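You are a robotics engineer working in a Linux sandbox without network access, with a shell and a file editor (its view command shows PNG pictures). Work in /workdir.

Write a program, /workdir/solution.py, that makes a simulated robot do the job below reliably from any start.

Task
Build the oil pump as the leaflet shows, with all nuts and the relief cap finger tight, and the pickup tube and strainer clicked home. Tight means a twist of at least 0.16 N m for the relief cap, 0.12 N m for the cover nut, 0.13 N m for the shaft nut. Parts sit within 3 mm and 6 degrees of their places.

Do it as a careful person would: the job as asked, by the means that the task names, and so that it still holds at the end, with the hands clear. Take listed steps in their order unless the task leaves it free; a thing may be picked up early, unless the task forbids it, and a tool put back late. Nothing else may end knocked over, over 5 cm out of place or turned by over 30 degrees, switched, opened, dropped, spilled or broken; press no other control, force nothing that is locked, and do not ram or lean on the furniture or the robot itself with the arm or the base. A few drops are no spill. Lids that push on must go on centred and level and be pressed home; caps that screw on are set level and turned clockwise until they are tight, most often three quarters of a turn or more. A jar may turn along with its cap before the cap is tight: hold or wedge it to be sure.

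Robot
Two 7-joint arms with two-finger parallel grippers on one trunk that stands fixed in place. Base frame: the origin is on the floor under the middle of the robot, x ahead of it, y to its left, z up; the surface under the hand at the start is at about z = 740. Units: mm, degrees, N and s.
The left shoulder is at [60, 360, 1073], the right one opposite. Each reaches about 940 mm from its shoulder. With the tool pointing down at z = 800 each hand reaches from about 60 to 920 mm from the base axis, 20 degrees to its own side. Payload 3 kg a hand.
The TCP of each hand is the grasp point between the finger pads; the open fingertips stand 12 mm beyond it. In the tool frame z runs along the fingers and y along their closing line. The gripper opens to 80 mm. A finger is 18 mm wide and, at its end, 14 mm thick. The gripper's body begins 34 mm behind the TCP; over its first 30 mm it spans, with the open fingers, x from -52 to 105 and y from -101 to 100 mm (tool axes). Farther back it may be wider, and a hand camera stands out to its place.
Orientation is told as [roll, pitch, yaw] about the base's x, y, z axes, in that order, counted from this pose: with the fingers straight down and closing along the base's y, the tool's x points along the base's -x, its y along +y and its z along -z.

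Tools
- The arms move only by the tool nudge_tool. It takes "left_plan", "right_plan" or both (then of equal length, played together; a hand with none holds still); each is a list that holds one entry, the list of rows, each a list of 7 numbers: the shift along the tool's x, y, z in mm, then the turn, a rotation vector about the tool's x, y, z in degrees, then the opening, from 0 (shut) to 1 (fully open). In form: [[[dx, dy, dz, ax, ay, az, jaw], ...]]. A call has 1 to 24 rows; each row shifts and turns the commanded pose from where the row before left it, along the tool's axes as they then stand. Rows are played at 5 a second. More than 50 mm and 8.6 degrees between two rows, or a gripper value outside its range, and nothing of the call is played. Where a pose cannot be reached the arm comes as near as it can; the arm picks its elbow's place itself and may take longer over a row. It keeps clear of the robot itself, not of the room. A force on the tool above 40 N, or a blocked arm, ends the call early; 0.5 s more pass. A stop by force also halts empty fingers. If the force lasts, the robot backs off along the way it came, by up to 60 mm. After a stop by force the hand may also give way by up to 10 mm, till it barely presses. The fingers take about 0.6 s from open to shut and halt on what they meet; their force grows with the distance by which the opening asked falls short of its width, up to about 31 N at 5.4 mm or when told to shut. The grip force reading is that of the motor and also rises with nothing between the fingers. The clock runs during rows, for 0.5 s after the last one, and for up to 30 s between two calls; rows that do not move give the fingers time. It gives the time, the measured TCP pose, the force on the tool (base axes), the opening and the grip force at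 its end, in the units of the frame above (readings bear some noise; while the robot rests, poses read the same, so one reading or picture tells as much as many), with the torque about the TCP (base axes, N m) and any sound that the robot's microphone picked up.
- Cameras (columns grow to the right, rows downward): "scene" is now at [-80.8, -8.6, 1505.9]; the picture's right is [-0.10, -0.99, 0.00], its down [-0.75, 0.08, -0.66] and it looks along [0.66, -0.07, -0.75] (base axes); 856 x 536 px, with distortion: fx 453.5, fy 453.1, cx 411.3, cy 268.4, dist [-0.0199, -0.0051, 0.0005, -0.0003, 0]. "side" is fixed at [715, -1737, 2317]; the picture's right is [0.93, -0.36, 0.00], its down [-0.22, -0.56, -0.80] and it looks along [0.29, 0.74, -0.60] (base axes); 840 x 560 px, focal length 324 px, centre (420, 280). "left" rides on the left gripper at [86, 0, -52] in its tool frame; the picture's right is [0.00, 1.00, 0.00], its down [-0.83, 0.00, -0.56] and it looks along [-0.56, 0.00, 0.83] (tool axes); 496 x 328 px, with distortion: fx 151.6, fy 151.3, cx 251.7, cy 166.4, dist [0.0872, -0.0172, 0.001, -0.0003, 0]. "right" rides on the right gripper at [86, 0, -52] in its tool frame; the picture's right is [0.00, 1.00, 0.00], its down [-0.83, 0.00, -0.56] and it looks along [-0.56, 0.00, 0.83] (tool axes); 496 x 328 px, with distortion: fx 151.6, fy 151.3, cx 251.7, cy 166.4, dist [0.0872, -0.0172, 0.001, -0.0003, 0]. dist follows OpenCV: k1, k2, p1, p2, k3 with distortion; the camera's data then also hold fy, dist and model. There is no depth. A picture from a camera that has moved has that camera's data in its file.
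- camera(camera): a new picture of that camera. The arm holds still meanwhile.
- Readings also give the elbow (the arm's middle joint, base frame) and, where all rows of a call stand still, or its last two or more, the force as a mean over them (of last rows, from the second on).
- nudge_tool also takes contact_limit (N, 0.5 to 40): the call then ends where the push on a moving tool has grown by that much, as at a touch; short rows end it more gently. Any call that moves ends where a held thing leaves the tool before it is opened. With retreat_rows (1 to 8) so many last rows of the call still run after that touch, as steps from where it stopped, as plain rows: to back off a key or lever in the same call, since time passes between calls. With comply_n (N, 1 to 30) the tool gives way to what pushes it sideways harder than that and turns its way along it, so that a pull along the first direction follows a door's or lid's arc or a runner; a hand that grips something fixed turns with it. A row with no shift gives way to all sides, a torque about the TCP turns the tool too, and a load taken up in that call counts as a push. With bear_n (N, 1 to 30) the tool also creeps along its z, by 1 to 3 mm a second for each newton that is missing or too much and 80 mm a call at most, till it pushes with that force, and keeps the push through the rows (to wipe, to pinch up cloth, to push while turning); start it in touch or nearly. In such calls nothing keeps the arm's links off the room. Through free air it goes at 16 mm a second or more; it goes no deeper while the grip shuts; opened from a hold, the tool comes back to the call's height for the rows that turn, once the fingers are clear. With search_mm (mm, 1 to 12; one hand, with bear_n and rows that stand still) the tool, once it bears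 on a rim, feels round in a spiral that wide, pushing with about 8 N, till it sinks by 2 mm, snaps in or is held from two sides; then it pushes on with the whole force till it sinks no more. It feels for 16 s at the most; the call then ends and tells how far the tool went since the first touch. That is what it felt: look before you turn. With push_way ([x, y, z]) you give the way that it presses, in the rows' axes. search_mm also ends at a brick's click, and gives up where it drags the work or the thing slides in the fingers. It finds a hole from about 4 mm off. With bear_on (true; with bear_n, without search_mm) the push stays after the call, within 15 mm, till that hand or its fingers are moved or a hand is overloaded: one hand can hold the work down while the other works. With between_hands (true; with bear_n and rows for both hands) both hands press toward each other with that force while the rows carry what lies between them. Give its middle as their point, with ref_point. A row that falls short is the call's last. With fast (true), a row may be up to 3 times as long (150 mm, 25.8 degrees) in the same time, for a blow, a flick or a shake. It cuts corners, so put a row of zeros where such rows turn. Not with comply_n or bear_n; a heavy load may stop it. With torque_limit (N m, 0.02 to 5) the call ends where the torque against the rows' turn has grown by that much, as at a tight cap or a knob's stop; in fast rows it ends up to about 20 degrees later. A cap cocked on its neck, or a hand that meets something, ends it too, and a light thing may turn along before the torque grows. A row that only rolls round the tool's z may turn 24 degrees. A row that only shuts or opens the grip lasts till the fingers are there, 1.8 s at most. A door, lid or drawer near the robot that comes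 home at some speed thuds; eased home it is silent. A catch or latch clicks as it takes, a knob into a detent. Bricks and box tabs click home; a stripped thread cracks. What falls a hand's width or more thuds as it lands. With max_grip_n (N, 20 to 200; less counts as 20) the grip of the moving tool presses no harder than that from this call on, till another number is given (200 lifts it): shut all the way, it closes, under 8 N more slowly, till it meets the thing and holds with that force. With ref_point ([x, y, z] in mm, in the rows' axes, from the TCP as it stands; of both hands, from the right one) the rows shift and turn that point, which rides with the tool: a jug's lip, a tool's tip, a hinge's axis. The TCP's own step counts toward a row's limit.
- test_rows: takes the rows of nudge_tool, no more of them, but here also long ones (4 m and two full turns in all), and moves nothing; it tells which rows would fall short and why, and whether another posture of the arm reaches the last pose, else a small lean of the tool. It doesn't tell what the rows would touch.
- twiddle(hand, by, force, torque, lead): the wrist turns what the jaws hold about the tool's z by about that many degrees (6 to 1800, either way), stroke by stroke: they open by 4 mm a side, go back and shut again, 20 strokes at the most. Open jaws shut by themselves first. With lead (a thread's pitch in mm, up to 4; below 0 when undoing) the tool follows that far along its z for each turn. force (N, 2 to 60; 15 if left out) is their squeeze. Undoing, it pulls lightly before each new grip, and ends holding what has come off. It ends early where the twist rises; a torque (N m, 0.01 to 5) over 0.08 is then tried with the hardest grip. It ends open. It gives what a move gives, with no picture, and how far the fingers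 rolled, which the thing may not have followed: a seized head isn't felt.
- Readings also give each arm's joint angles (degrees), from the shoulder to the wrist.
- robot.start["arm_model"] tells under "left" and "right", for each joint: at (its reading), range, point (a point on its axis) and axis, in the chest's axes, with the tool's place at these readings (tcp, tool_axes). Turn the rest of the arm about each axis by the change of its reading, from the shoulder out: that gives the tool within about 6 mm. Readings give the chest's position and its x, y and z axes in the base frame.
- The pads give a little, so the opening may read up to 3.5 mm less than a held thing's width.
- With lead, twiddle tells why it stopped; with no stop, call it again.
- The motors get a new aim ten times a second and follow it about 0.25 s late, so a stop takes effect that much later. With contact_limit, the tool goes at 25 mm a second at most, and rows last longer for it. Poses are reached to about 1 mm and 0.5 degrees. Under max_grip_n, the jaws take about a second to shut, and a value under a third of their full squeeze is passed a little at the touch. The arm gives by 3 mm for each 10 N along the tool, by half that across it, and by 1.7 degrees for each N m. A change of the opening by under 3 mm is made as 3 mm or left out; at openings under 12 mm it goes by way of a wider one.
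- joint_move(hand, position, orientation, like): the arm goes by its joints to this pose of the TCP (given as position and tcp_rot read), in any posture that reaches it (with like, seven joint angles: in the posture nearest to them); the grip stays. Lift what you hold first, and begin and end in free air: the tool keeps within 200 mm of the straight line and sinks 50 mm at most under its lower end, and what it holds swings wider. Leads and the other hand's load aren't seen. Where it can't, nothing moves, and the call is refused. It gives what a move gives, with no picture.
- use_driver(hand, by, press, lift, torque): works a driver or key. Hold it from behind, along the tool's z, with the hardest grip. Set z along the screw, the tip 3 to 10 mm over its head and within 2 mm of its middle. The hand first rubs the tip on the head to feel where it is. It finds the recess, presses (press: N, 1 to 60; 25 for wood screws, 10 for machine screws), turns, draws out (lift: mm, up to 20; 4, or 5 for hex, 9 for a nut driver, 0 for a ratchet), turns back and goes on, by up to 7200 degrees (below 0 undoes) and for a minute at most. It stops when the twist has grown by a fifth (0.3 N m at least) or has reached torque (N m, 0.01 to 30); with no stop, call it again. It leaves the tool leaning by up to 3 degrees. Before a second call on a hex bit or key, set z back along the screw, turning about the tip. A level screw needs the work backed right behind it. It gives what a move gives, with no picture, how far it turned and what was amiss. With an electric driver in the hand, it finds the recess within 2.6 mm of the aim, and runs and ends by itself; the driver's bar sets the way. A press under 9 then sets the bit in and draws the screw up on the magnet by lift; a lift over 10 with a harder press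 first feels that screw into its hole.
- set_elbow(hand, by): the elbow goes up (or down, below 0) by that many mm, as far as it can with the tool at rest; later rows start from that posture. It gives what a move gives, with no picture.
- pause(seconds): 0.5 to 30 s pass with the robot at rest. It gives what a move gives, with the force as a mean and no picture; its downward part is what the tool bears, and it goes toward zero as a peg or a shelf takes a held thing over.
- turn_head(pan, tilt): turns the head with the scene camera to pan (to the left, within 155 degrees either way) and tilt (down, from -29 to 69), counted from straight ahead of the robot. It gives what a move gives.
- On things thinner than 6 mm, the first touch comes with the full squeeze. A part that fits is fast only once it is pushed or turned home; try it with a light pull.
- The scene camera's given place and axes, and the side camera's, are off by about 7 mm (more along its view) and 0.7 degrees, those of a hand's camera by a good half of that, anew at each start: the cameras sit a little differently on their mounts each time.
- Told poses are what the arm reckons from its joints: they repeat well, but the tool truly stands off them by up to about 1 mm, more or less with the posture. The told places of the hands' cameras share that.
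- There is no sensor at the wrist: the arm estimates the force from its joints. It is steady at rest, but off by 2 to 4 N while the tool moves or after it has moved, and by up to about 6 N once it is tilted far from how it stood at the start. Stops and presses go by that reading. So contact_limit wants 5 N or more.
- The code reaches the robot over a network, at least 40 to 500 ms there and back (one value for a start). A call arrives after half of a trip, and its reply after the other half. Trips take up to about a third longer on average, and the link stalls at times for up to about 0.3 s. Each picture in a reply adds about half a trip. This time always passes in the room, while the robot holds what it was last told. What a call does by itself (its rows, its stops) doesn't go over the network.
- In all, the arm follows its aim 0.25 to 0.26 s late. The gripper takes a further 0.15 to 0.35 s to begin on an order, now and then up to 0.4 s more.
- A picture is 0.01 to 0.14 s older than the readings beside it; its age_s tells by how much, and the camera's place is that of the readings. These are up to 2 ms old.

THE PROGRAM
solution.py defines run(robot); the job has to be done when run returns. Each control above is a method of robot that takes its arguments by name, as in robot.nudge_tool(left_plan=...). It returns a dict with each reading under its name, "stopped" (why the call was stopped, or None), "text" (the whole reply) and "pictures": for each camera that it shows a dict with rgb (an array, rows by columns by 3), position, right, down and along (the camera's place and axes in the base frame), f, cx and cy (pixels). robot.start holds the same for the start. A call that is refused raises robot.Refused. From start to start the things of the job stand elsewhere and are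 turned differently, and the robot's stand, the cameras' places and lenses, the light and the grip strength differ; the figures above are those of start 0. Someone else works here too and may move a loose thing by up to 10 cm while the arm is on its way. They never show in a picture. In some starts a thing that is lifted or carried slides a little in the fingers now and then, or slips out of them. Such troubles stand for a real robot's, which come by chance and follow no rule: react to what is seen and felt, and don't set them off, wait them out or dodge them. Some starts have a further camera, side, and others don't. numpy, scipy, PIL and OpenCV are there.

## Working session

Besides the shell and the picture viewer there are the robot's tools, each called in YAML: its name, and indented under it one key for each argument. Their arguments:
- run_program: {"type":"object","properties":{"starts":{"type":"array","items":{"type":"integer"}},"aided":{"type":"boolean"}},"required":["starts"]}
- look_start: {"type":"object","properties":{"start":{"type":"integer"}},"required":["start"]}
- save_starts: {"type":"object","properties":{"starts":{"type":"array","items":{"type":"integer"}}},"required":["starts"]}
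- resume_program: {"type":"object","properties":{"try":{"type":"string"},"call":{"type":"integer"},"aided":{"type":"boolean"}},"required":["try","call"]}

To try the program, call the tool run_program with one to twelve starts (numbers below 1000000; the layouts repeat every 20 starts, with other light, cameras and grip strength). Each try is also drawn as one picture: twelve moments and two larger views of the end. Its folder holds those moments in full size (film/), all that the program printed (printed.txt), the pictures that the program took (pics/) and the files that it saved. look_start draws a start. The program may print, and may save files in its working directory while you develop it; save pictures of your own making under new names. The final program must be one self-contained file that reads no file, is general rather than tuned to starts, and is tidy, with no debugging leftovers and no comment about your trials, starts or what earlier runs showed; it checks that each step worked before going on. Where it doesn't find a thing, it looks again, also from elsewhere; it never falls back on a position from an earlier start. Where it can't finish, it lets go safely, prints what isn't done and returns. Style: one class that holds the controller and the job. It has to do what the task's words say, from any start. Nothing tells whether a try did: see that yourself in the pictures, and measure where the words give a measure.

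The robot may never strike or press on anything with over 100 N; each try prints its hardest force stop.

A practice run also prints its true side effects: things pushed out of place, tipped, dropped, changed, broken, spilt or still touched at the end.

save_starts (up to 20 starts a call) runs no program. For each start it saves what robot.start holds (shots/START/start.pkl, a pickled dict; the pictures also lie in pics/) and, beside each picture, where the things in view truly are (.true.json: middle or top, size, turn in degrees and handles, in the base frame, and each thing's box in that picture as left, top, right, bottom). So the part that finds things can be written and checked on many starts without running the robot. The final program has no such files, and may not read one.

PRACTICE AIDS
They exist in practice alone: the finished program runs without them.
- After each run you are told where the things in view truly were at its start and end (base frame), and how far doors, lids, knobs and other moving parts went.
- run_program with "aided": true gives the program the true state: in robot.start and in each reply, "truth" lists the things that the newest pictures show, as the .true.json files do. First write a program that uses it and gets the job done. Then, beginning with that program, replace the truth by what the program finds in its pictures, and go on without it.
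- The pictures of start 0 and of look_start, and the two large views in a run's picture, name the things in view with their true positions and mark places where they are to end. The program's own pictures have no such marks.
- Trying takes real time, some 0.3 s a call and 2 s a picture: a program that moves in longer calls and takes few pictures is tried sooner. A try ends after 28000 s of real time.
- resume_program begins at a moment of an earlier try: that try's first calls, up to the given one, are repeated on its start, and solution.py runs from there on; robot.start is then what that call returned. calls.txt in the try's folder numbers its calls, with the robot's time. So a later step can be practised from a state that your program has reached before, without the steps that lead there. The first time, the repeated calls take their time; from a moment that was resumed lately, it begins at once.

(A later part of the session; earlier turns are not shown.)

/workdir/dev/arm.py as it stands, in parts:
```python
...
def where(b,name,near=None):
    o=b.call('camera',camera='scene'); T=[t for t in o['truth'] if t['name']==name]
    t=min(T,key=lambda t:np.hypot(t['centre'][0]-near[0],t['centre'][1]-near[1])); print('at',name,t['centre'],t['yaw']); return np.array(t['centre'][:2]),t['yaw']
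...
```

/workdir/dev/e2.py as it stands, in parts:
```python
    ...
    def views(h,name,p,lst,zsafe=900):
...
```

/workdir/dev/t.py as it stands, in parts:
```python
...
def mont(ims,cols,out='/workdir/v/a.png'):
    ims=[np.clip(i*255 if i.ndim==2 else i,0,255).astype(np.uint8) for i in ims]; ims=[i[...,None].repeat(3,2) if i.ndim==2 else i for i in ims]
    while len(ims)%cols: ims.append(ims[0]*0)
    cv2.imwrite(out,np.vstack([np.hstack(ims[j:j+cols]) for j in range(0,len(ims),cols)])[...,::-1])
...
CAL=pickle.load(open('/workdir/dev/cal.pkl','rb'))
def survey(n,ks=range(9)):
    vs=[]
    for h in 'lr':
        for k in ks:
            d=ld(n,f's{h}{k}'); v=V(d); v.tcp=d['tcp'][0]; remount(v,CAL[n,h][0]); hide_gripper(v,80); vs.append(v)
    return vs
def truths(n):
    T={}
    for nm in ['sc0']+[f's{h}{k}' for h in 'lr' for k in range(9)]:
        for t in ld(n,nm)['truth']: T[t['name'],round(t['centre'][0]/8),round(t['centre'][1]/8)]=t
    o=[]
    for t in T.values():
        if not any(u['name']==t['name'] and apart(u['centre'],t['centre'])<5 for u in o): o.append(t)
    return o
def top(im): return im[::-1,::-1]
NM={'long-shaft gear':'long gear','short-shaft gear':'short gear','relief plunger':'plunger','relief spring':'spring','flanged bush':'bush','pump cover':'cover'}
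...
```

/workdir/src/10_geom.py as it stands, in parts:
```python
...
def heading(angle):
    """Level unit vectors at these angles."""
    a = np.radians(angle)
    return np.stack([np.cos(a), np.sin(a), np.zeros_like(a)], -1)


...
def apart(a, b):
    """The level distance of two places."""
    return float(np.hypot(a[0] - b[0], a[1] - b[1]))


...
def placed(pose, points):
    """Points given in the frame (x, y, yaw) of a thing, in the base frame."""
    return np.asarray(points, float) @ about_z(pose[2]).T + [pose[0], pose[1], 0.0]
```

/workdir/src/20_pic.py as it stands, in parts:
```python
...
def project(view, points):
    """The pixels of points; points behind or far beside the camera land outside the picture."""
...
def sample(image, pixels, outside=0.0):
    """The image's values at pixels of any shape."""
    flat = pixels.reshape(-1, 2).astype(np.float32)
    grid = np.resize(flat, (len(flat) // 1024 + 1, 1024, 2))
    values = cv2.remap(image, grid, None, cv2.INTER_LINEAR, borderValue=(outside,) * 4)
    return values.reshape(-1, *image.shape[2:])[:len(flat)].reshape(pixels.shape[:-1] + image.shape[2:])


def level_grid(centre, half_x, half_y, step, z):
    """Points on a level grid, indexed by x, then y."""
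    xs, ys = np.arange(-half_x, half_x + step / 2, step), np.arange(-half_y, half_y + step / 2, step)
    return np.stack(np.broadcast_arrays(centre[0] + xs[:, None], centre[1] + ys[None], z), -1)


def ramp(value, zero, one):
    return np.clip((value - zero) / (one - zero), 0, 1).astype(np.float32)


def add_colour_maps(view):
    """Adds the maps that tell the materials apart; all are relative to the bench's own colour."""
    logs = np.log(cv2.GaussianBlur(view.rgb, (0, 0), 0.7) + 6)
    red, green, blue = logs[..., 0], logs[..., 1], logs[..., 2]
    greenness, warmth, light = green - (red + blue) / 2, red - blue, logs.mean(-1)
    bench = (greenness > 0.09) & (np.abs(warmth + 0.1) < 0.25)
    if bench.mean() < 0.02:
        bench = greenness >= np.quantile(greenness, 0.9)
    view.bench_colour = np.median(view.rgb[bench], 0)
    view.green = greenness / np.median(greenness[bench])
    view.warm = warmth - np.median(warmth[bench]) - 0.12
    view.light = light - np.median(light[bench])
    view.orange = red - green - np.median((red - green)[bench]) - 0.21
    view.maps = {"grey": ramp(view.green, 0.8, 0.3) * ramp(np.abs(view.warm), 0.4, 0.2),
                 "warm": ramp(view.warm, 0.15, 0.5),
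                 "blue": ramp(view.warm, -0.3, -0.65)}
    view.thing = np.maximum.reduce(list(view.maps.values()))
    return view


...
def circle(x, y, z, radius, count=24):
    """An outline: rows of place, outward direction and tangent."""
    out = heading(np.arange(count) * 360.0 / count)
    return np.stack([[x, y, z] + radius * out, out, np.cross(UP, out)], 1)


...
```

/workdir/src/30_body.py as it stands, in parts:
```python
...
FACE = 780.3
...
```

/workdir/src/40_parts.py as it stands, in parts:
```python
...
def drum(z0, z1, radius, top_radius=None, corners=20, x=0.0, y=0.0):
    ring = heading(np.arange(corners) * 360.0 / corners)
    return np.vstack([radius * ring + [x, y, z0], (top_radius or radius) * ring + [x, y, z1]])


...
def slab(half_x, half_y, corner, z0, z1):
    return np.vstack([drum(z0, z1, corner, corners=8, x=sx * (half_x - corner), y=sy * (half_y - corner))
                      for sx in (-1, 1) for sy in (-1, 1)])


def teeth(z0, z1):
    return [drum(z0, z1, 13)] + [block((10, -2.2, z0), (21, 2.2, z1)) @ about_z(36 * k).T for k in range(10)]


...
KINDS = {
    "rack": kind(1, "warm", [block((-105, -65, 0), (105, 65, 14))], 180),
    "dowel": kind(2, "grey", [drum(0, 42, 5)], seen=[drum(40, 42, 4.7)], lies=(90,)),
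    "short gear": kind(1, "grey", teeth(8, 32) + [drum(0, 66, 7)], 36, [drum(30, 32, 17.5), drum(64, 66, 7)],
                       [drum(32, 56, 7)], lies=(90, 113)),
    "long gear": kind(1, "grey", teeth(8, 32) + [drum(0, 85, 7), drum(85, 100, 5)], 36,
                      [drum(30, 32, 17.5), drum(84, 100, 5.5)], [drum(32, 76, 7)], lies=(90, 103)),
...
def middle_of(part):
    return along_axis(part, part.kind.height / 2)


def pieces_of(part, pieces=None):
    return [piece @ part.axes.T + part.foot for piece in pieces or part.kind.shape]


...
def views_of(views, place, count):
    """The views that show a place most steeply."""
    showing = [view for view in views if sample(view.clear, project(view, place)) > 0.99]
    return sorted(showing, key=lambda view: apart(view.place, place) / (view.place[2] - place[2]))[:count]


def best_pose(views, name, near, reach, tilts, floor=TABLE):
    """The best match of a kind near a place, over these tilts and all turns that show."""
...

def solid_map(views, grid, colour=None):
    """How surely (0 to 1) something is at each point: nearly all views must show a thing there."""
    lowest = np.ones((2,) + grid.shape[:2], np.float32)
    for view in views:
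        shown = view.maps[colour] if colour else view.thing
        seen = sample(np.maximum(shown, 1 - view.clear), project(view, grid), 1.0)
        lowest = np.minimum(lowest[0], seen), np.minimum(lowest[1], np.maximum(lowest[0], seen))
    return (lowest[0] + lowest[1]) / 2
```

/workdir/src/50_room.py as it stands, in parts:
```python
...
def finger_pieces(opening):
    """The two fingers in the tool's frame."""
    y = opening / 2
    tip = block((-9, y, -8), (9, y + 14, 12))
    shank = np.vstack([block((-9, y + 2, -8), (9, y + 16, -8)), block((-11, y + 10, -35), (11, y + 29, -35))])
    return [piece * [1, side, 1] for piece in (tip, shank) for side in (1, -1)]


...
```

View /workdir/v/a.png

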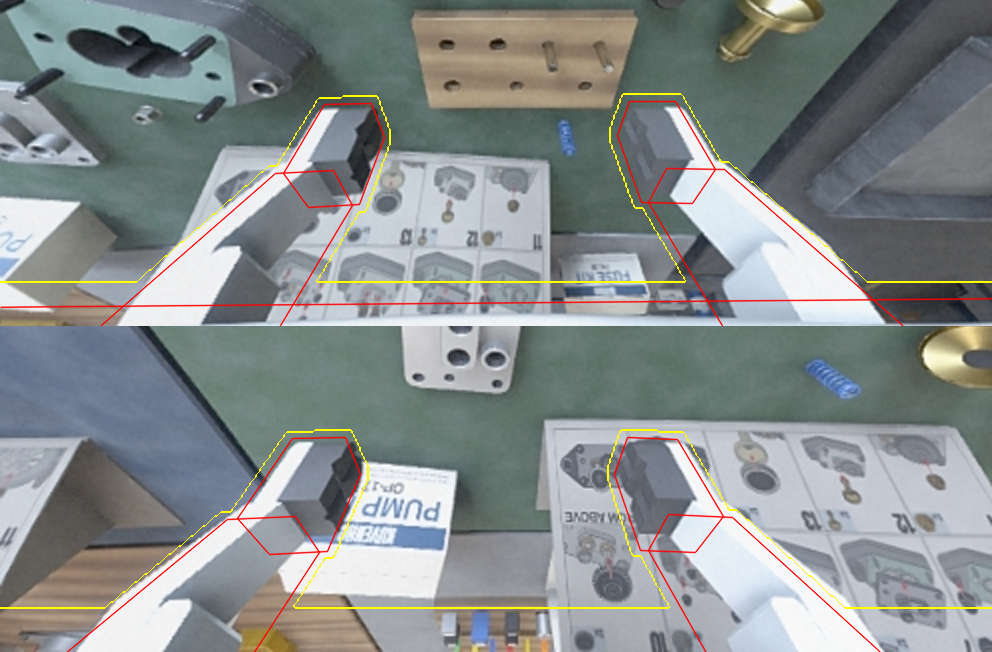

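```bash
cd /workdir; sed -i 's/block((-9, y + 2, -8), (9, y + 16, -8)), block((-11, y + 10, -35), (11, y + 29, -35))/block((-9, y + 4, -6), (9, y + 17, -6)), block((-11, y + 16, -35), (11, y + 33, -35))/' src/50_room.py
cat >> src/40_parts.py <<'E'

def covers(pieces, place, margin):
    """Whether a place lies within a margin of the pieces, seen from above."""
    outline = cv2.convexHull(np.vstack(pieces)[:, :2].astype(np.float32))
    return cv2.pointPolygonTest(outline, (float(place[0]), float(place[1])), True) > -margin


def survey_grid(z):
    return level_grid((600, -100), 420, 700, 2.0, z)


def bench_area(views):
    """The cells of the survey grid that lie on the bench, and those of them on which something stands."""
    solid = solid_map(views, survey_grid(TABLE + 4))
    _, labels, stats, _ = cv2.connectedComponentsWithStats((solid < 0.3).astype(np.uint8))
    bare = labels == 1 + np.argmax(stats[1:, cv2.CC_STAT_AREA])
    bench = cv2.fillConvexPoly(np.zeros(solid.shape, np.uint8), cv2.convexHull(cv2.findNonZero(bare.astype(np.uint8))), 1)
    bench = cv2.erode(bench, np.ones((13, 13), np.uint8)) > 0
    return bench, bench & (solid > 0.6)


def spots(views, colour, bench):
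    """The middles of the blobs of a colour on the bench, each with the radius of the circle that fits in."""
    solid = np.max([solid_map(views, survey_grid(TABLE + height), colour) for height in (6, 20, 32, 45)], 0)
    blobs = ndimage.binary_fill_holes((cv2.GaussianBlur(solid, (0, 0), 1.0) > 0.4) & bench)
    depth = cv2.GaussianBlur(ndimage.distance_transform_edt(blobs).astype(np.float32) * 2, (0, 0), 1.0)
    labels, count = ndimage.label((depth > 1.5) & (depth > cv2.dilate(depth, np.ones((9, 9), np.uint8)) - 0.3))
    grid = survey_grid(TABLE + 15)
    return [(grid[labels == k].mean(0), depth[labels == k].max()) for k in range(1, count + 1)]


def find_parts(views, wanted, taken, bench):
    """Finds the parts named in wanted on the bench, but not within the shapes of taken."""
    found, wanted, taken = [], list(wanted), list(taken)
    free = [(colour, *spot) for colour in ("grey", "warm", "blue") for spot in spots(views, colour, bench)]

    def trials(names, fallen):
        for colour, place, radius in free:
            if any(covers(shape, place, 3) for shape in taken):
                continue
            near = views_of(views, place, 6)
            on_rack = any(part.name == "rack" and covers(pieces_of(part), place, 0) for part in found)
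            for name in names:
                sort = KINDS[name]
                if sort.colour == colour and radius < sort.radius + 12 and radius > sort.radius / 4 - 2:
                    if on_rack and name == "dowel" and not fallen:
                        yield best_pose(near, name, place, 10, [0], TABLE + 4)
                    elif fallen and sort.lies:
                        reach = 12 + (sort.height / 2 if sort.height > 60 else 0)
                        yield best_pose(near, name, place, reach, sort.lies, TABLE + 14 * on_rack)
                    elif not fallen and not (on_rack and colour == "warm"):
                        yield best_pose(near, name, place, max(12, sort.radius / 3), [0], TABLE + 14 * on_rack)

    def accept(candidates, least):
        for part in sorted(candidates, key=lambda part: -part.score):
            if part.score > least and part.name in wanted and not any(covers(shape, middle_of(part), 3) for shape in taken):
                wanted.remove(part.name)
                found.append(part)
                if part.name != "rack":
                    taken.append(pieces_of(part))

    accept(trials({"rack", "cover"} & set(wanted), False), 0.35)
    standing = list(trials(set(wanted) - {"rack", "cover", "tube"}, False))
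    accept([part for part in standing if "gear" not in part.name or part.name == "drive gear"], 0.62)
    accept([part for part in standing if part.name in wanted] + list(trials(set(wanted), True)), 0.2)
    return found


def find_walls(standing, known):
    """Convex solids for the tall things on the bench that are none of the known shapes.

    A long edge that faces the robot is the foot of the leaflet, which leans back.
    """
    grid, mask = survey_grid(TABLE), standing.astype(np.uint8)
    for shape in known:
        cells = np.rint((np.vstack(shape)[:, :2] - grid[0, 0, :2]) / 2).astype(np.int32)[:, ::-1]
        cv2.fillConvexPoly(mask, cv2.convexHull(cells), 0)
    mask = cv2.morphologyEx(mask, cv2.MORPH_OPEN, np.ones((17, 17), np.uint8))
    walls = []
    for contour in cv2.findContours(mask, cv2.RETR_EXTERNAL, cv2.CHAIN_APPROX_SIMPLE)[0]:
        corners = grid[tuple(cv2.approxPolyDP(contour, 3, True)[:, 0, ::-1].T)]
        for a, b in zip(corners, np.roll(corners, -1, 0)):
            inward = np.cross(UP, b - a) / max(apart(a, b), 1e-6)
            lean = 0.34 if apart(a, b) > 250 and inward[0] > 0.7 else 0.0
            foot = np.array([a, b, a + 100 * inward, b + 100 * inward]) if lean else np.array([a, b, (a + b) / 2 + 8 * inward])
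            walls.append(np.vstack([foot, foot + 270 * (UP + lean * inward)]))
    return walls

E
cat >> src/30_body.py <<'E'
E
cat > dev/p9.py <<'E'
exec(open('/workdir/dev/t.py').read())
BODY=[np.vstack([slab(70,52,8,TABLE,FACE),drum(TABLE,FACE,18,x=98)])]
ALL=[k for k,K in KINDS.items() for _ in range(K.count)]
res={}; ims=[]
for n in map(int,sys.argv[1:]) if sys.argv[1:] else range(20,40):
    vs=survey(n); T=truths(n); t0=time.time(); b=CAL[n,'r'][1]; body=[placed(b,p) for p in BODY]
    bench,st=bench_area(vs); F=find_parts(vs,ALL,[body],bench); W=find_walls(st,[body]+[pieces_of(p) for p in F]); res[n]=F,W
    o=''
    for t in T:
        nm=NM.get(t['name'],t['name'])
        if nm in KINDS:
            e=min([apart(middle_of(p),t['centre']) for p in F if p.name==nm]+[999])
            if e>3: o+=f' BAD {nm} {e:.0f}'
    miss=list(ALL); [miss.remove(p.name) for p in F]
    print(n,f'{time.time()-t0:.0f}s',o,'missing',miss,'walls',len(W),[(p.name,p.tilt,round(p.score,2)) for p in F if p.score<.5 or (p.tilt and p.name!='tube') or (p.name=='tube' and p.tilt!=77.1)])
    g=survey_grid(748)[::2,::2]; im=np.dstack([bench[::2,::2]*60+st[::2,::2]*120]*3).astype(np.uint8); im=cv2.resize(im,None,fx=1.4,fy=1.4)
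    for col,L in(((255,0,0),[pc for p in F for pc in pieces_of(p)]+body),((255,255,0),W)):
        for pc in L: cv2.polylines(im,[cv2.convexHull((((pc[:,:2]-g[0,0,:2])/4*1.4)[:,::-1]).astype(np.int32))],True,col,1)
    ims.append(top(im))
mont(ims,4); 
if not sys.argv[1:]: pickle.dump(res,open('/workdir/dev/found.pkl','wb'))
E
python3 dev/p9.py
```

```text
Still running in the background as job /tmp/bash_jobs.1000/c3a0c9a1af20 (pid 3275).
```

View /workdir/v/a.png

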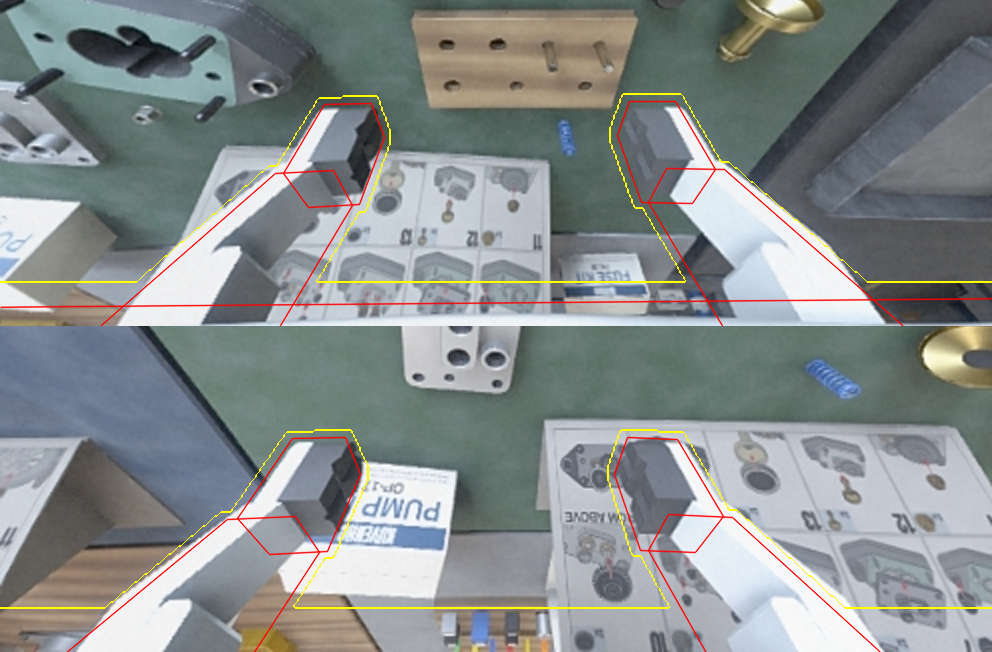

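```bash
cd /workdir; kill -- -$(cat /tmp/bash_jobs.1000/c3a0c9a1af20/pid); cat /tmp/bash_jobs.1000/c3a0c9a1af20/stdout; cat > dev/p10.py <<'E'
exec(open('/workdir/dev/t.py').read())
n=24; vs=survey(n); t0=time.time(); bench,st=bench_area(vs); print(time.time()-t0)
for c in('grey','warm','blue'):
    s=spots(vs,c,bench); print(c,len(s),time.time()-t0,[(int(p[0]),int(p[1]),int(r)) for p,r in s])
E
timeout 200 python3 dev/p10.py
```

```text
0.28284335136413574
grey 73 1.2685472965240479 [(398, 453, 4), (437, 492, 2), (433, -800, 2), (436, -79, 7), (453, 152, 9), (469, -192, 24), (476, 492, 2), (480, -67, 6), (499, 492, 3), (500, -293, 29), (512, 57, 12), (521, 492, 4), (520, -800, 7), (623, 493, 3), (540, -756, 2), (544, -759, 2), (547, -800, 9), (547, -744, 1), (548, -174, 9), (550, -147, 11), (558, -443, 4), (559, -772, 3), (567, 296, 12), (571, -800, 13), (622, -136, 22), (632, -716, 3), (637, 255, 2), (650, -55, 19), (666, -748, 3), (669, -750, 3), (674, -797, 3), (674, -758, 3), (695, -758, 10), (722, 494, 3), (735, -374, 52), (735, 495, 3), (741, -240, 4), (749, -376, 52), (751, -704, 5), (768, 494, 4), (753, -788, 4), (759, -378, 52), (760, -746, 8), (771, -378, 53), (804, 494, 4), (819, -800, 40), (822, 494, 3), (838, 494, 4), (887, 494, 4), (885, -438, 10), (915, -800, 59), (949, 493, 4), (969, -535, 96), (963, 492, 4), (974, -372, 2), (976, -406, 1), (976, -374, 2), (978, -376, 2), (980, -379, 2), (982, -382, 2), (984, -384, 2), (1019, -544, 97), (1020, -393, 21), (1020, -328, 46), (1020, -260, 18), (1020, 0, 218), (1020, 257, 14), (1020, 277, 12), (1020, 297, 15), (1020, 324, 14), (1020, 355, 16), (1020, 375, 14), (1020, 440, 39)]
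warm 10 2.2686007022857666 [(442, 77, 5), (477, -414, 8), (529, 129, 9), (556, 371, 1), (585, 380, 16), (610, 384, 9), (623, 383, 9), (637, 382, 9), (672, 180, 66), (752, -1, 8)]
blue 2 3.2723588943481445 [(479, -735, 2), (782, 237, 5)]
```

```bash
cd /workdir; python3 - <<'E'
s=open('src/40_parts.py').read()
a=s.index('def bench_area'); b=s.index('def spots')
s=s[:a]+'''def bench_area(views):
    """The cells of the survey grid on the open bench, and those within its rim on which something tall stands."""
    solid = (solid_map(views, survey_grid(TABLE + 3)) > 0.5).astype(np.uint8)
    padded = np.pad(cv2.morphologyEx(solid, cv2.MORPH_OPEN, np.ones((3, 3), np.uint8)), 1, constant_values=1)
    labels = ndimage.label(padded)[0]
    labels = ndimage.label(cv2.erode((labels != labels[0, 0])[1:-1, 1:-1].astype(np.uint8), np.ones((9, 9), np.uint8)))[0]
    bench = labels == 1 + np.argmax(np.bincount(labels.ravel())[1:])
    rim = cv2.fillConvexPoly(np.zeros_like(solid), cv2.convexHull(cv2.findNonZero(bench.astype(np.uint8))), 1)
    return bench, (rim > 0) & ~ndimage.binary_dilation(bench, iterations=4)


'''+s[b:]
s=s.replace('teeth(8, 32) + [drum(0, 66, 7)]','[drum(8, 32, 20.5), drum(0, 66, 7)]').replace('teeth(8, 32) + [drum(0, 85, 7),','[drum(8, 32, 20.5), drum(0, 85, 7),')
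s=s.replace('''    labels, count = ndimage.label((depth > 1.5) & (depth > cv2.dilate(depth, np.ones((9, 9), np.uint8)) - 0.3))
''','''    peaks = (depth > 1.5) & (depth > cv2.dilate(depth, np.ones((9, 9), np.uint8)) - 0.8)
    labels, count = ndimage.label(ndimage.binary_dilation(peaks, iterations=2))
''')
s=s.replace('def find_walls(standing, known):','def find_walls(tall):').replace('''    grid, mask = survey_grid(TABLE), standing.astype(np.uint8)
    for shape in known:
        cells = np.rint((np.vstack(shape)[:, :2] - grid[0, 0, :2]) / 2).astype(np.int32)[:, ::-1]
        cv2.fillConvexPoly(mask, cv2.convexHull(cells), 0)
    mask = cv2.morphologyEx(mask, cv2.MORPH_OPEN, np.ones((17, 17), np.uint8))
''','''    grid = survey_grid(TABLE)
    mask = cv2.morphologyEx(tall.astype(np.uint8), cv2.MORPH_OPEN, np.ones((13, 13), np.uint8))
''').replace("the tall things on the bench that are none of the known shapes.","the tall things at the back of the bench.")
open('src/40_parts.py','w').write(s)
E
sed -i 's/W=find_walls(st,.*); res/W=find_walls(st); res/' dev/p9.py; timeout 200 python3 dev/p10.py; timeout 300 python3 -u dev/p9.py 21 22 24 32
```

```text
0.28178906440734863
grey 61 1.2482554912567139 [(396, 468, 6), (400, -742, 2), (413, -796, 4), (679, 494, 6), (433, -798, 2), (436, -79, 7), (453, 151, 9), (469, -192, 24), (480, -66, 6), (500, -293, 29), (511, 58, 12), (520, -798, 7), (542, -758, 2), (546, -798, 9), (547, -744, 1), (549, -169, 9), (549, -146, 11), (558, -443, 4), (560, -773, 3), (567, 295, 12), (570, -798, 13), (593, -798, 6), (621, -136, 22), (631, -715, 3), (637, 255, 2), (651, -55, 19), (670, -753, 3), (674, -795, 3), (694, -758, 10), (751, -376, 53), (740, -239, 4), (750, -704, 5), (751, -789, 4), (759, -745, 8), (813, 7, 14), (810, -797, 36), (876, -542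, 20), (878, -492, 28), (886, -438, 10), (945, 225, 3), (952, -798, 74), (967, -435, 3), (979, -377, 2), (976, -406, 1), (995, 228, 11), (1005, -699, 2), (1013, -717, 2), (1017, -798, 42), (1017, -681, 3), (1017, -655, 9), (1017, -445, 2), (1018, -392, 21), (1018, -326, 46), (1017, -255, 18), (1017, 231, 15), (1018, 265, 14), (1017, 338, 16), (1018, 440, 39), (1018, -410, 18), (1018, -205, 4), (1018, 463, 34)]
warm 10 2.245333671569824 [(442, 76, 5), (477, -416, 8), (528, 129, 9), (556, 371, 1), (585, 380, 16), (624, 383, 9), (672, 179, 66), (752, -1, 8), (1017, -791, 10), (1017, -761, 14)]
blue 3 3.279883623123169 [(410, -798, 1), (480, -735, 2), (783, 237, 5)]
21 30s  BAD dowel 49 missing [] walls 17 [('short gear', 113, 0.69), ('dowel', 0, 0.41)]
22 25s  missing [] walls 20 []
24 27s  BAD dowel 50 missing [] walls 13 [('dowel', 0, 0.37)]
32 21s  missing ['shaft nut'] walls 13 []
```

View /workdir/v/a.png

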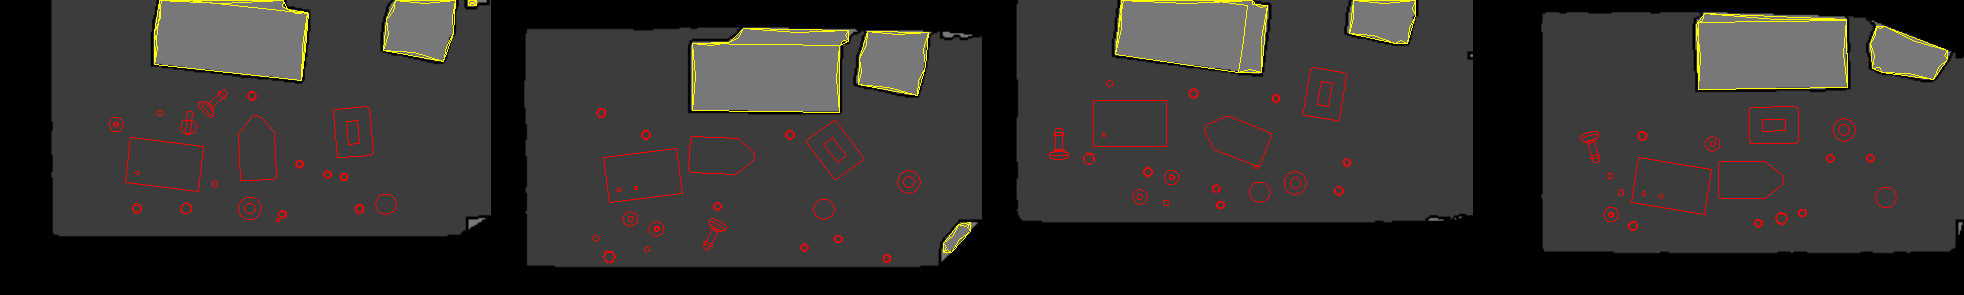

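```bash
cd /workdir; python3 - <<'E'
s=open('src/20_pic.py').read()
s=s.replace('''    view.thing = np.maximum.reduce(list(view.maps.values()))''','''    view.thing = np.maximum(ramp(view.green, 0.8, 0.3), view.maps["warm"])''')
open('src/20_pic.py','w').write(s)
s=open('src/40_parts.py').read()
a=s.index('def solid_map'); b=s.index('def covers')
s=s[:a]+'''def solid_map(views, grid, colour=None):
    """How surely (0 to 1) something is at each point of a level grid: nearly all near views show it there."""
    lowest, second = np.ones((2,) + grid.shape[:2], np.float32)
    for view in views:
        shown = np.maximum(view.maps[colour] if colour else view.thing, 1 - view.clear)
        near = np.linalg.norm(grid - view.place, axis=-1) < (1.9 if colour else 2.6) * (view.place[2] - TABLE)
        seen = sample(shown, project(view, grid[near]), 1.0)
        second[near] = np.minimum(second[near], np.maximum(lowest[near], seen))
        lowest[near] = np.minimum(lowest[near], seen)
    return (lowest + second) / 2


'''+s[b:]
s=s.replace("blobs = ndimage.binary_fill_holes((cv2.GaussianBlur(solid, (0, 0), 1.0) > 0.4) & bench)","blobs = ndimage.binary_fill_holes((cv2.GaussianBlur(solid, (0, 0), 0.8) > 0.4) & bench & (solid_map(views, survey_grid(TABLE + 20), colour) > -1))")
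s=s.replace(" & (solid_map(views, survey_grid(TABLE + 20), colour) > -1))",")")
open('src/40_parts.py','w').write(s)
E
timeout 200 python3 dev/p10.py; timeout 300 python3 -u dev/p9.py 21 22 24 32
```

```text
0.3659696578979492
grey 44 1.6514856815338135 [(396, 455, 6), (398, 477, 6), (616, 494, 5), (436, -79, 7), (453, 152, 8), (472, -192, 25), (482, -67, 7), (500, -292, 29), (510, 59, 13), (530, -677, 3), (549, -170, 9), (549, -146, 10), (558, -441, 6), (556, -105, 4), (565, 295, 12), (622, -135, 22), (636, -210, 1), (638, 255, 2), (653, -56, 21), (693, -677, 3), (749, -376, 53), (740, -236, 7), (793, -161, 10), (813, 7, 14), (851, 210, 3), (869, 474, 26), (869, -579, 19), (872, -542, 23), (871, -492, 35), (883, -244, 28), (888, -458, 25), (890, -441, 27), (895, -420, 29), (905, -653, 27), (929, -656, 24), (938, 307, 72), (947, -658, 23), (959, -434, 2), (979, -663, 18), (1014, -661, 11), (1018, -324, 92), (1018, 350, 101), (1018, 390, 96), (1018, -207, 4)]
warm 24 2.845595359802246 [(442, 76, 6), (478, -415, 9), (529, -677, 2), (529, 128, 10), (557, 367, 3), (585, 380, 17), (610, 385, 11), (638, 382, 8), (672, 180, 66), (694, -678, 2), (754, -2, 11), (860, -217, 6), (875, -488, 32), (878, -224, 9), (905, -653, 27), (929, -656, 24), (939, 307, 72), (947, -658, 23), (979, -663, 18), (1014, -661, 11), (1017, -339, 84), (1018, 350, 101), (1018, 390, 96), (1018, -207, 4)]
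blue 16 3.971470355987549 [(528, -676, 4), (694, -678, 2), (785, 237, 7), (860, -217, 6), (875, -488, 32), (878, -224, 9), (905, -653, 27), (929, -656, 24), (939, 307, 72), (947, -658, 23), (979, -663, 18), (1014, -661, 11), (1017, -339, 84), (1018, 350, 101), (1018, 390, 96), (1018, -207, 4)]
21 30s  BAD dowel 49 missing [] walls 13 [('short gear', 113, 0.69), ('dowel', 0, 0.42)]
22 22s  missing [] walls 16 []
24 24s  BAD dowel 50 missing [] walls 15 [('dowel', 90, 0.42)]
32 20s  missing ['shaft nut'] walls 13 []
```

```bash
cd /workdir; python3 - <<'E'
s=open('src/40_parts.py').read()
a=s.index('def solid_map'); b=s.index('def covers')
s=s[:a]+'''def agreed(views, images, grid, slant, unseen):
    """The mean of the two lowest values that the views' images show at each point of a level grid.

    Views count only where they look down at no more than slant.
    """
    lowest, second = np.full((2,) + grid.shape[:2], 2.0, np.float32)
    for view, image in zip(views, images):
        near = np.linalg.norm(grid - view.place, axis=-1) * np.cos(np.radians(slant)) < view.place[2] - TABLE
        seen = sample(np.where(view.clear > 0, image, np.float32(9)), project(view, grid[near]), 9.0)
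        seen[seen > 1] = 2
        second[near] = np.minimum(second[near], np.maximum(lowest[near], seen))
        lowest[near] = np.minimum(lowest[near], seen)
    return np.where(lowest > 1, unseen, np.where(second > 1, lowest, (lowest + second) / 2))


'''+s[b:]
s=s.replace("(solid_map(views, survey_grid(TABLE + 3)) > 0.5)","(agreed(views, [view.thing for view in views], survey_grid(TABLE + 3), 68, 1) > 0.5)")
s=s.replace("    solid = np.max([solid_map(views, survey_grid(TABLE + height), colour) for height in (6, 20, 32, 45)], 0)","""    images = [view.maps[colour] for view in views]
    solid = np.max([agreed(views, images, survey_grid(TABLE + height), 55, 0) for height in (6, 20, 32, 45)], 0)""")
open('src/40_parts.py','w').write(s)
E
cat > dev/p10.py <<'E'
exec(open('/workdir/dev/t.py').read())
ims=[]
for n in(24,32):
  vs=survey(n); bench,st=bench_area(vs)
  for c in('grey','warm'):
    im=np.dstack([agreed(vs,[v.maps[c] for v in vs],survey_grid(TABLE+h),55,0) for h in(6,32,45)])*255; im[~bench]=im[~bench]*.4+40; im=im.astype(np.uint8).copy()
    for p,r in spots(vs,c,bench): cv2.circle(im,(int((p[1]+800)/2),int((p[0]-180)/2)),int(r/2)+4,(255,0,255),1)
    ims.append(cv2.resize(top(im),None,fx=1.4,fy=1.4))
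mont(ims,2)
E
timeout 200 python3 dev/p10.py
```

```text
(no output)
```

View /workdir/v/a.png

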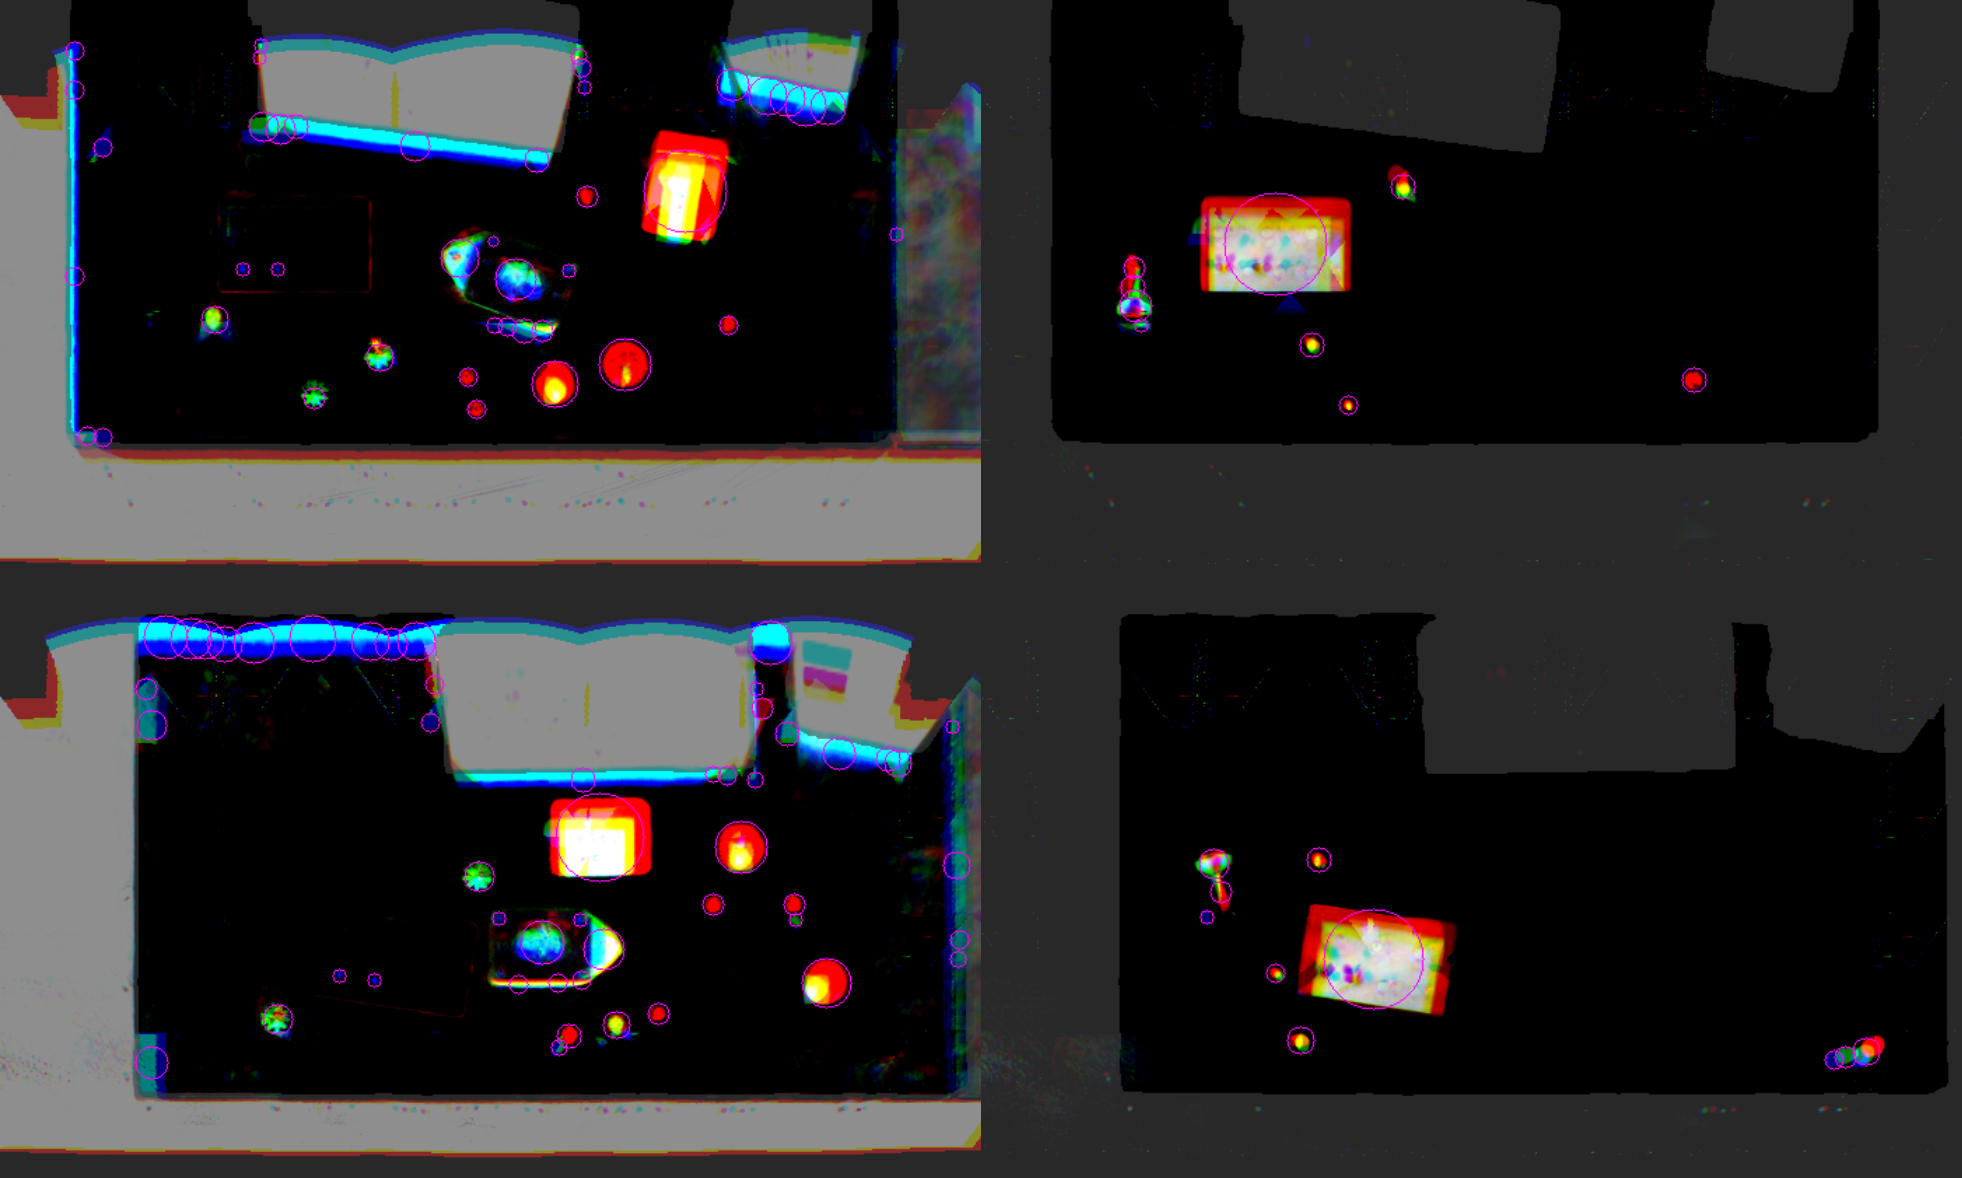

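```bash
cd /workdir; python3 - <<'E'
s=open('src/40_parts.py').read()
a=s.index('def spots'); b=s.index('def find_walls')
s=s[:a]+'''def spots(views, colour, bench):
    """The lumps of a colour on the bench: middle, radius of the circle that fits in, and the views that show it."""
    heights, images = (6, 20, 32, 45), [view.maps[colour] for view in views]
    slices = np.array([agreed(views, images, survey_grid(TABLE + height), 55, 0) for height in heights])
    blobs = ndimage.binary_fill_holes((cv2.GaussianBlur(slices.max(0), (0, 0), 0.8) > 0.4) & bench)
    depth = cv2.GaussianBlur(ndimage.distance_transform_edt(blobs).astype(np.float32) * 2, (0, 0), 1.0)
    peaks = (depth > 1.5) & (depth > cv2.dilate(depth, np.ones((9, 9), np.uint8)) - 0.8)
    labels, count = ndimage.label(ndimage.binary_dilation(peaks, iterations=2))
    for label in range(1, count + 1):
        cells = labels == label
        place = survey_grid(TABLE + heights[np.argmax(slices[:, cells].mean(1))])[cells].mean(0)
        radius, near = depth[cells].max(), views_of(views, place, 6)
        ring = place + (1.5 * radius + 12) * heading(np.arange(0, 360, 15))
        round_it = np.median([sample(view.maps[colour], project(view, ring)) for view in near] or [np.ones(24)], 0)
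        if round_it.mean() < (0.7 if radius > 35 else 0.4):
            yield Record(colour=colour, place=place, radius=radius, views=near)


def find_parts(views, wanted, taken, bench):
    """Finds the parts named in wanted on the bench, but not within the shapes of taken."""
    found, wanted, taken = [], list(wanted), list(taken)
    lumps = [spot for colour in ("grey", "warm", "blue") for spot in spots(views, colour, bench)]

    def trials(names, fallen):
        for spot, name in itertools.product(lumps, sorted(names)):
            sort = KINDS[name]
            if (sort.colour != spot.colour or not sort.radius / 4 - 2 < spot.radius < sort.radius + 12
                    or any(covers(shape, spot.place, 3) for shape in taken)):
                continue
            on_rack = any(part.name == "rack" and covers(pieces_of(part), spot.place, 0) for part in found)
            if on_rack and spot.colour == "warm":
                continue
            floor = TABLE + (0 if not on_rack else 4 if name == "dowel" and not fallen else 14)
            if fallen and sort.lies:
                yield best_pose(spot.views[:4], name, spot.place, 12 + sort.height / 2 * (sort.height > 60), sort.lies, floor)
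            elif not fallen:
                yield best_pose(spot.views, name, spot.place, max(12, sort.radius / 3), [0], floor)

    def accept(candidates, least):
        for part in sorted(candidates, key=lambda part: -part.score):
            if (part.score > least and part.name in wanted
                    and not any(covers(shape, middle_of(part), 3) for shape in taken)):
                wanted.remove(part.name)
                found.append(part)
                taken.extend([pieces_of(part)] if part.name != "rack" else [])

    accept(trials({"rack", "cover"} & set(wanted), False), 0.35)
    accept(trials({"tube"} & set(wanted), True), 0.5)
    standing = list(trials(set(wanted) - {"rack", "cover"}, False))
    accept(standing, 0.52)
    accept(standing + list(trials(set(wanted), True)), 0.22)
    return found


'''+s[b:]
open('src/40_parts.py','w').write(s)
E
timeout 550 python3 -u dev/p9.py
```

```text
20 9s  missing [] walls 13 []
21 10s  BAD dowel 49 missing [] walls 14 [('short gear', 113, 0.69), ('dowel', 0, 0.4)]
22 7s  missing [] walls 16 []
23 6s  missing [] walls 11 []
24 7s  missing [] walls 15 []
25 8s  missing [] walls 10 []
26 8s  missing [] walls 9 []
27 9s  missing [] walls 19 [('rack', 0, 0.49), ('tube', 77.1, 0.32)]
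28 7s  missing [] walls 16 []
29 8s  BAD dowel 49 missing [] walls 15 [('rack', 0, 0.48), ('dowel', 90, 0.41)]
30 8s  BAD dowel 50 missing [] walls 10 [('dowel', 90, 0.33)]
31 8s  missing [] walls 16 [('short gear', 0, 0.48), ('tube', 77.1, 0.43)]
32 8s  missing [] walls 13 []
33 8s  BAD short gear 469 missing [] walls 10 [('short gear', 90, 0.24)]
34 9s  missing [] walls 13 [('rack', 0, 0.49)]
35 7s  missing [] walls 15 [('rack', 0, 0.46)]
36 7s  missing [] walls 9 []
37 8s  BAD short gear 10 missing [] walls 9 [('short gear', 113, 0.59)]
38 10s  BAD long gear 28 missing [] walls 11 [('long gear', 103, 0.33)]
39 9s  BAD dowel 49 BAD short gear 9 BAD cover nut 245 missing ['dowel', 'cover nut'] walls 9 [('short gear', 113, 0.46)]
```

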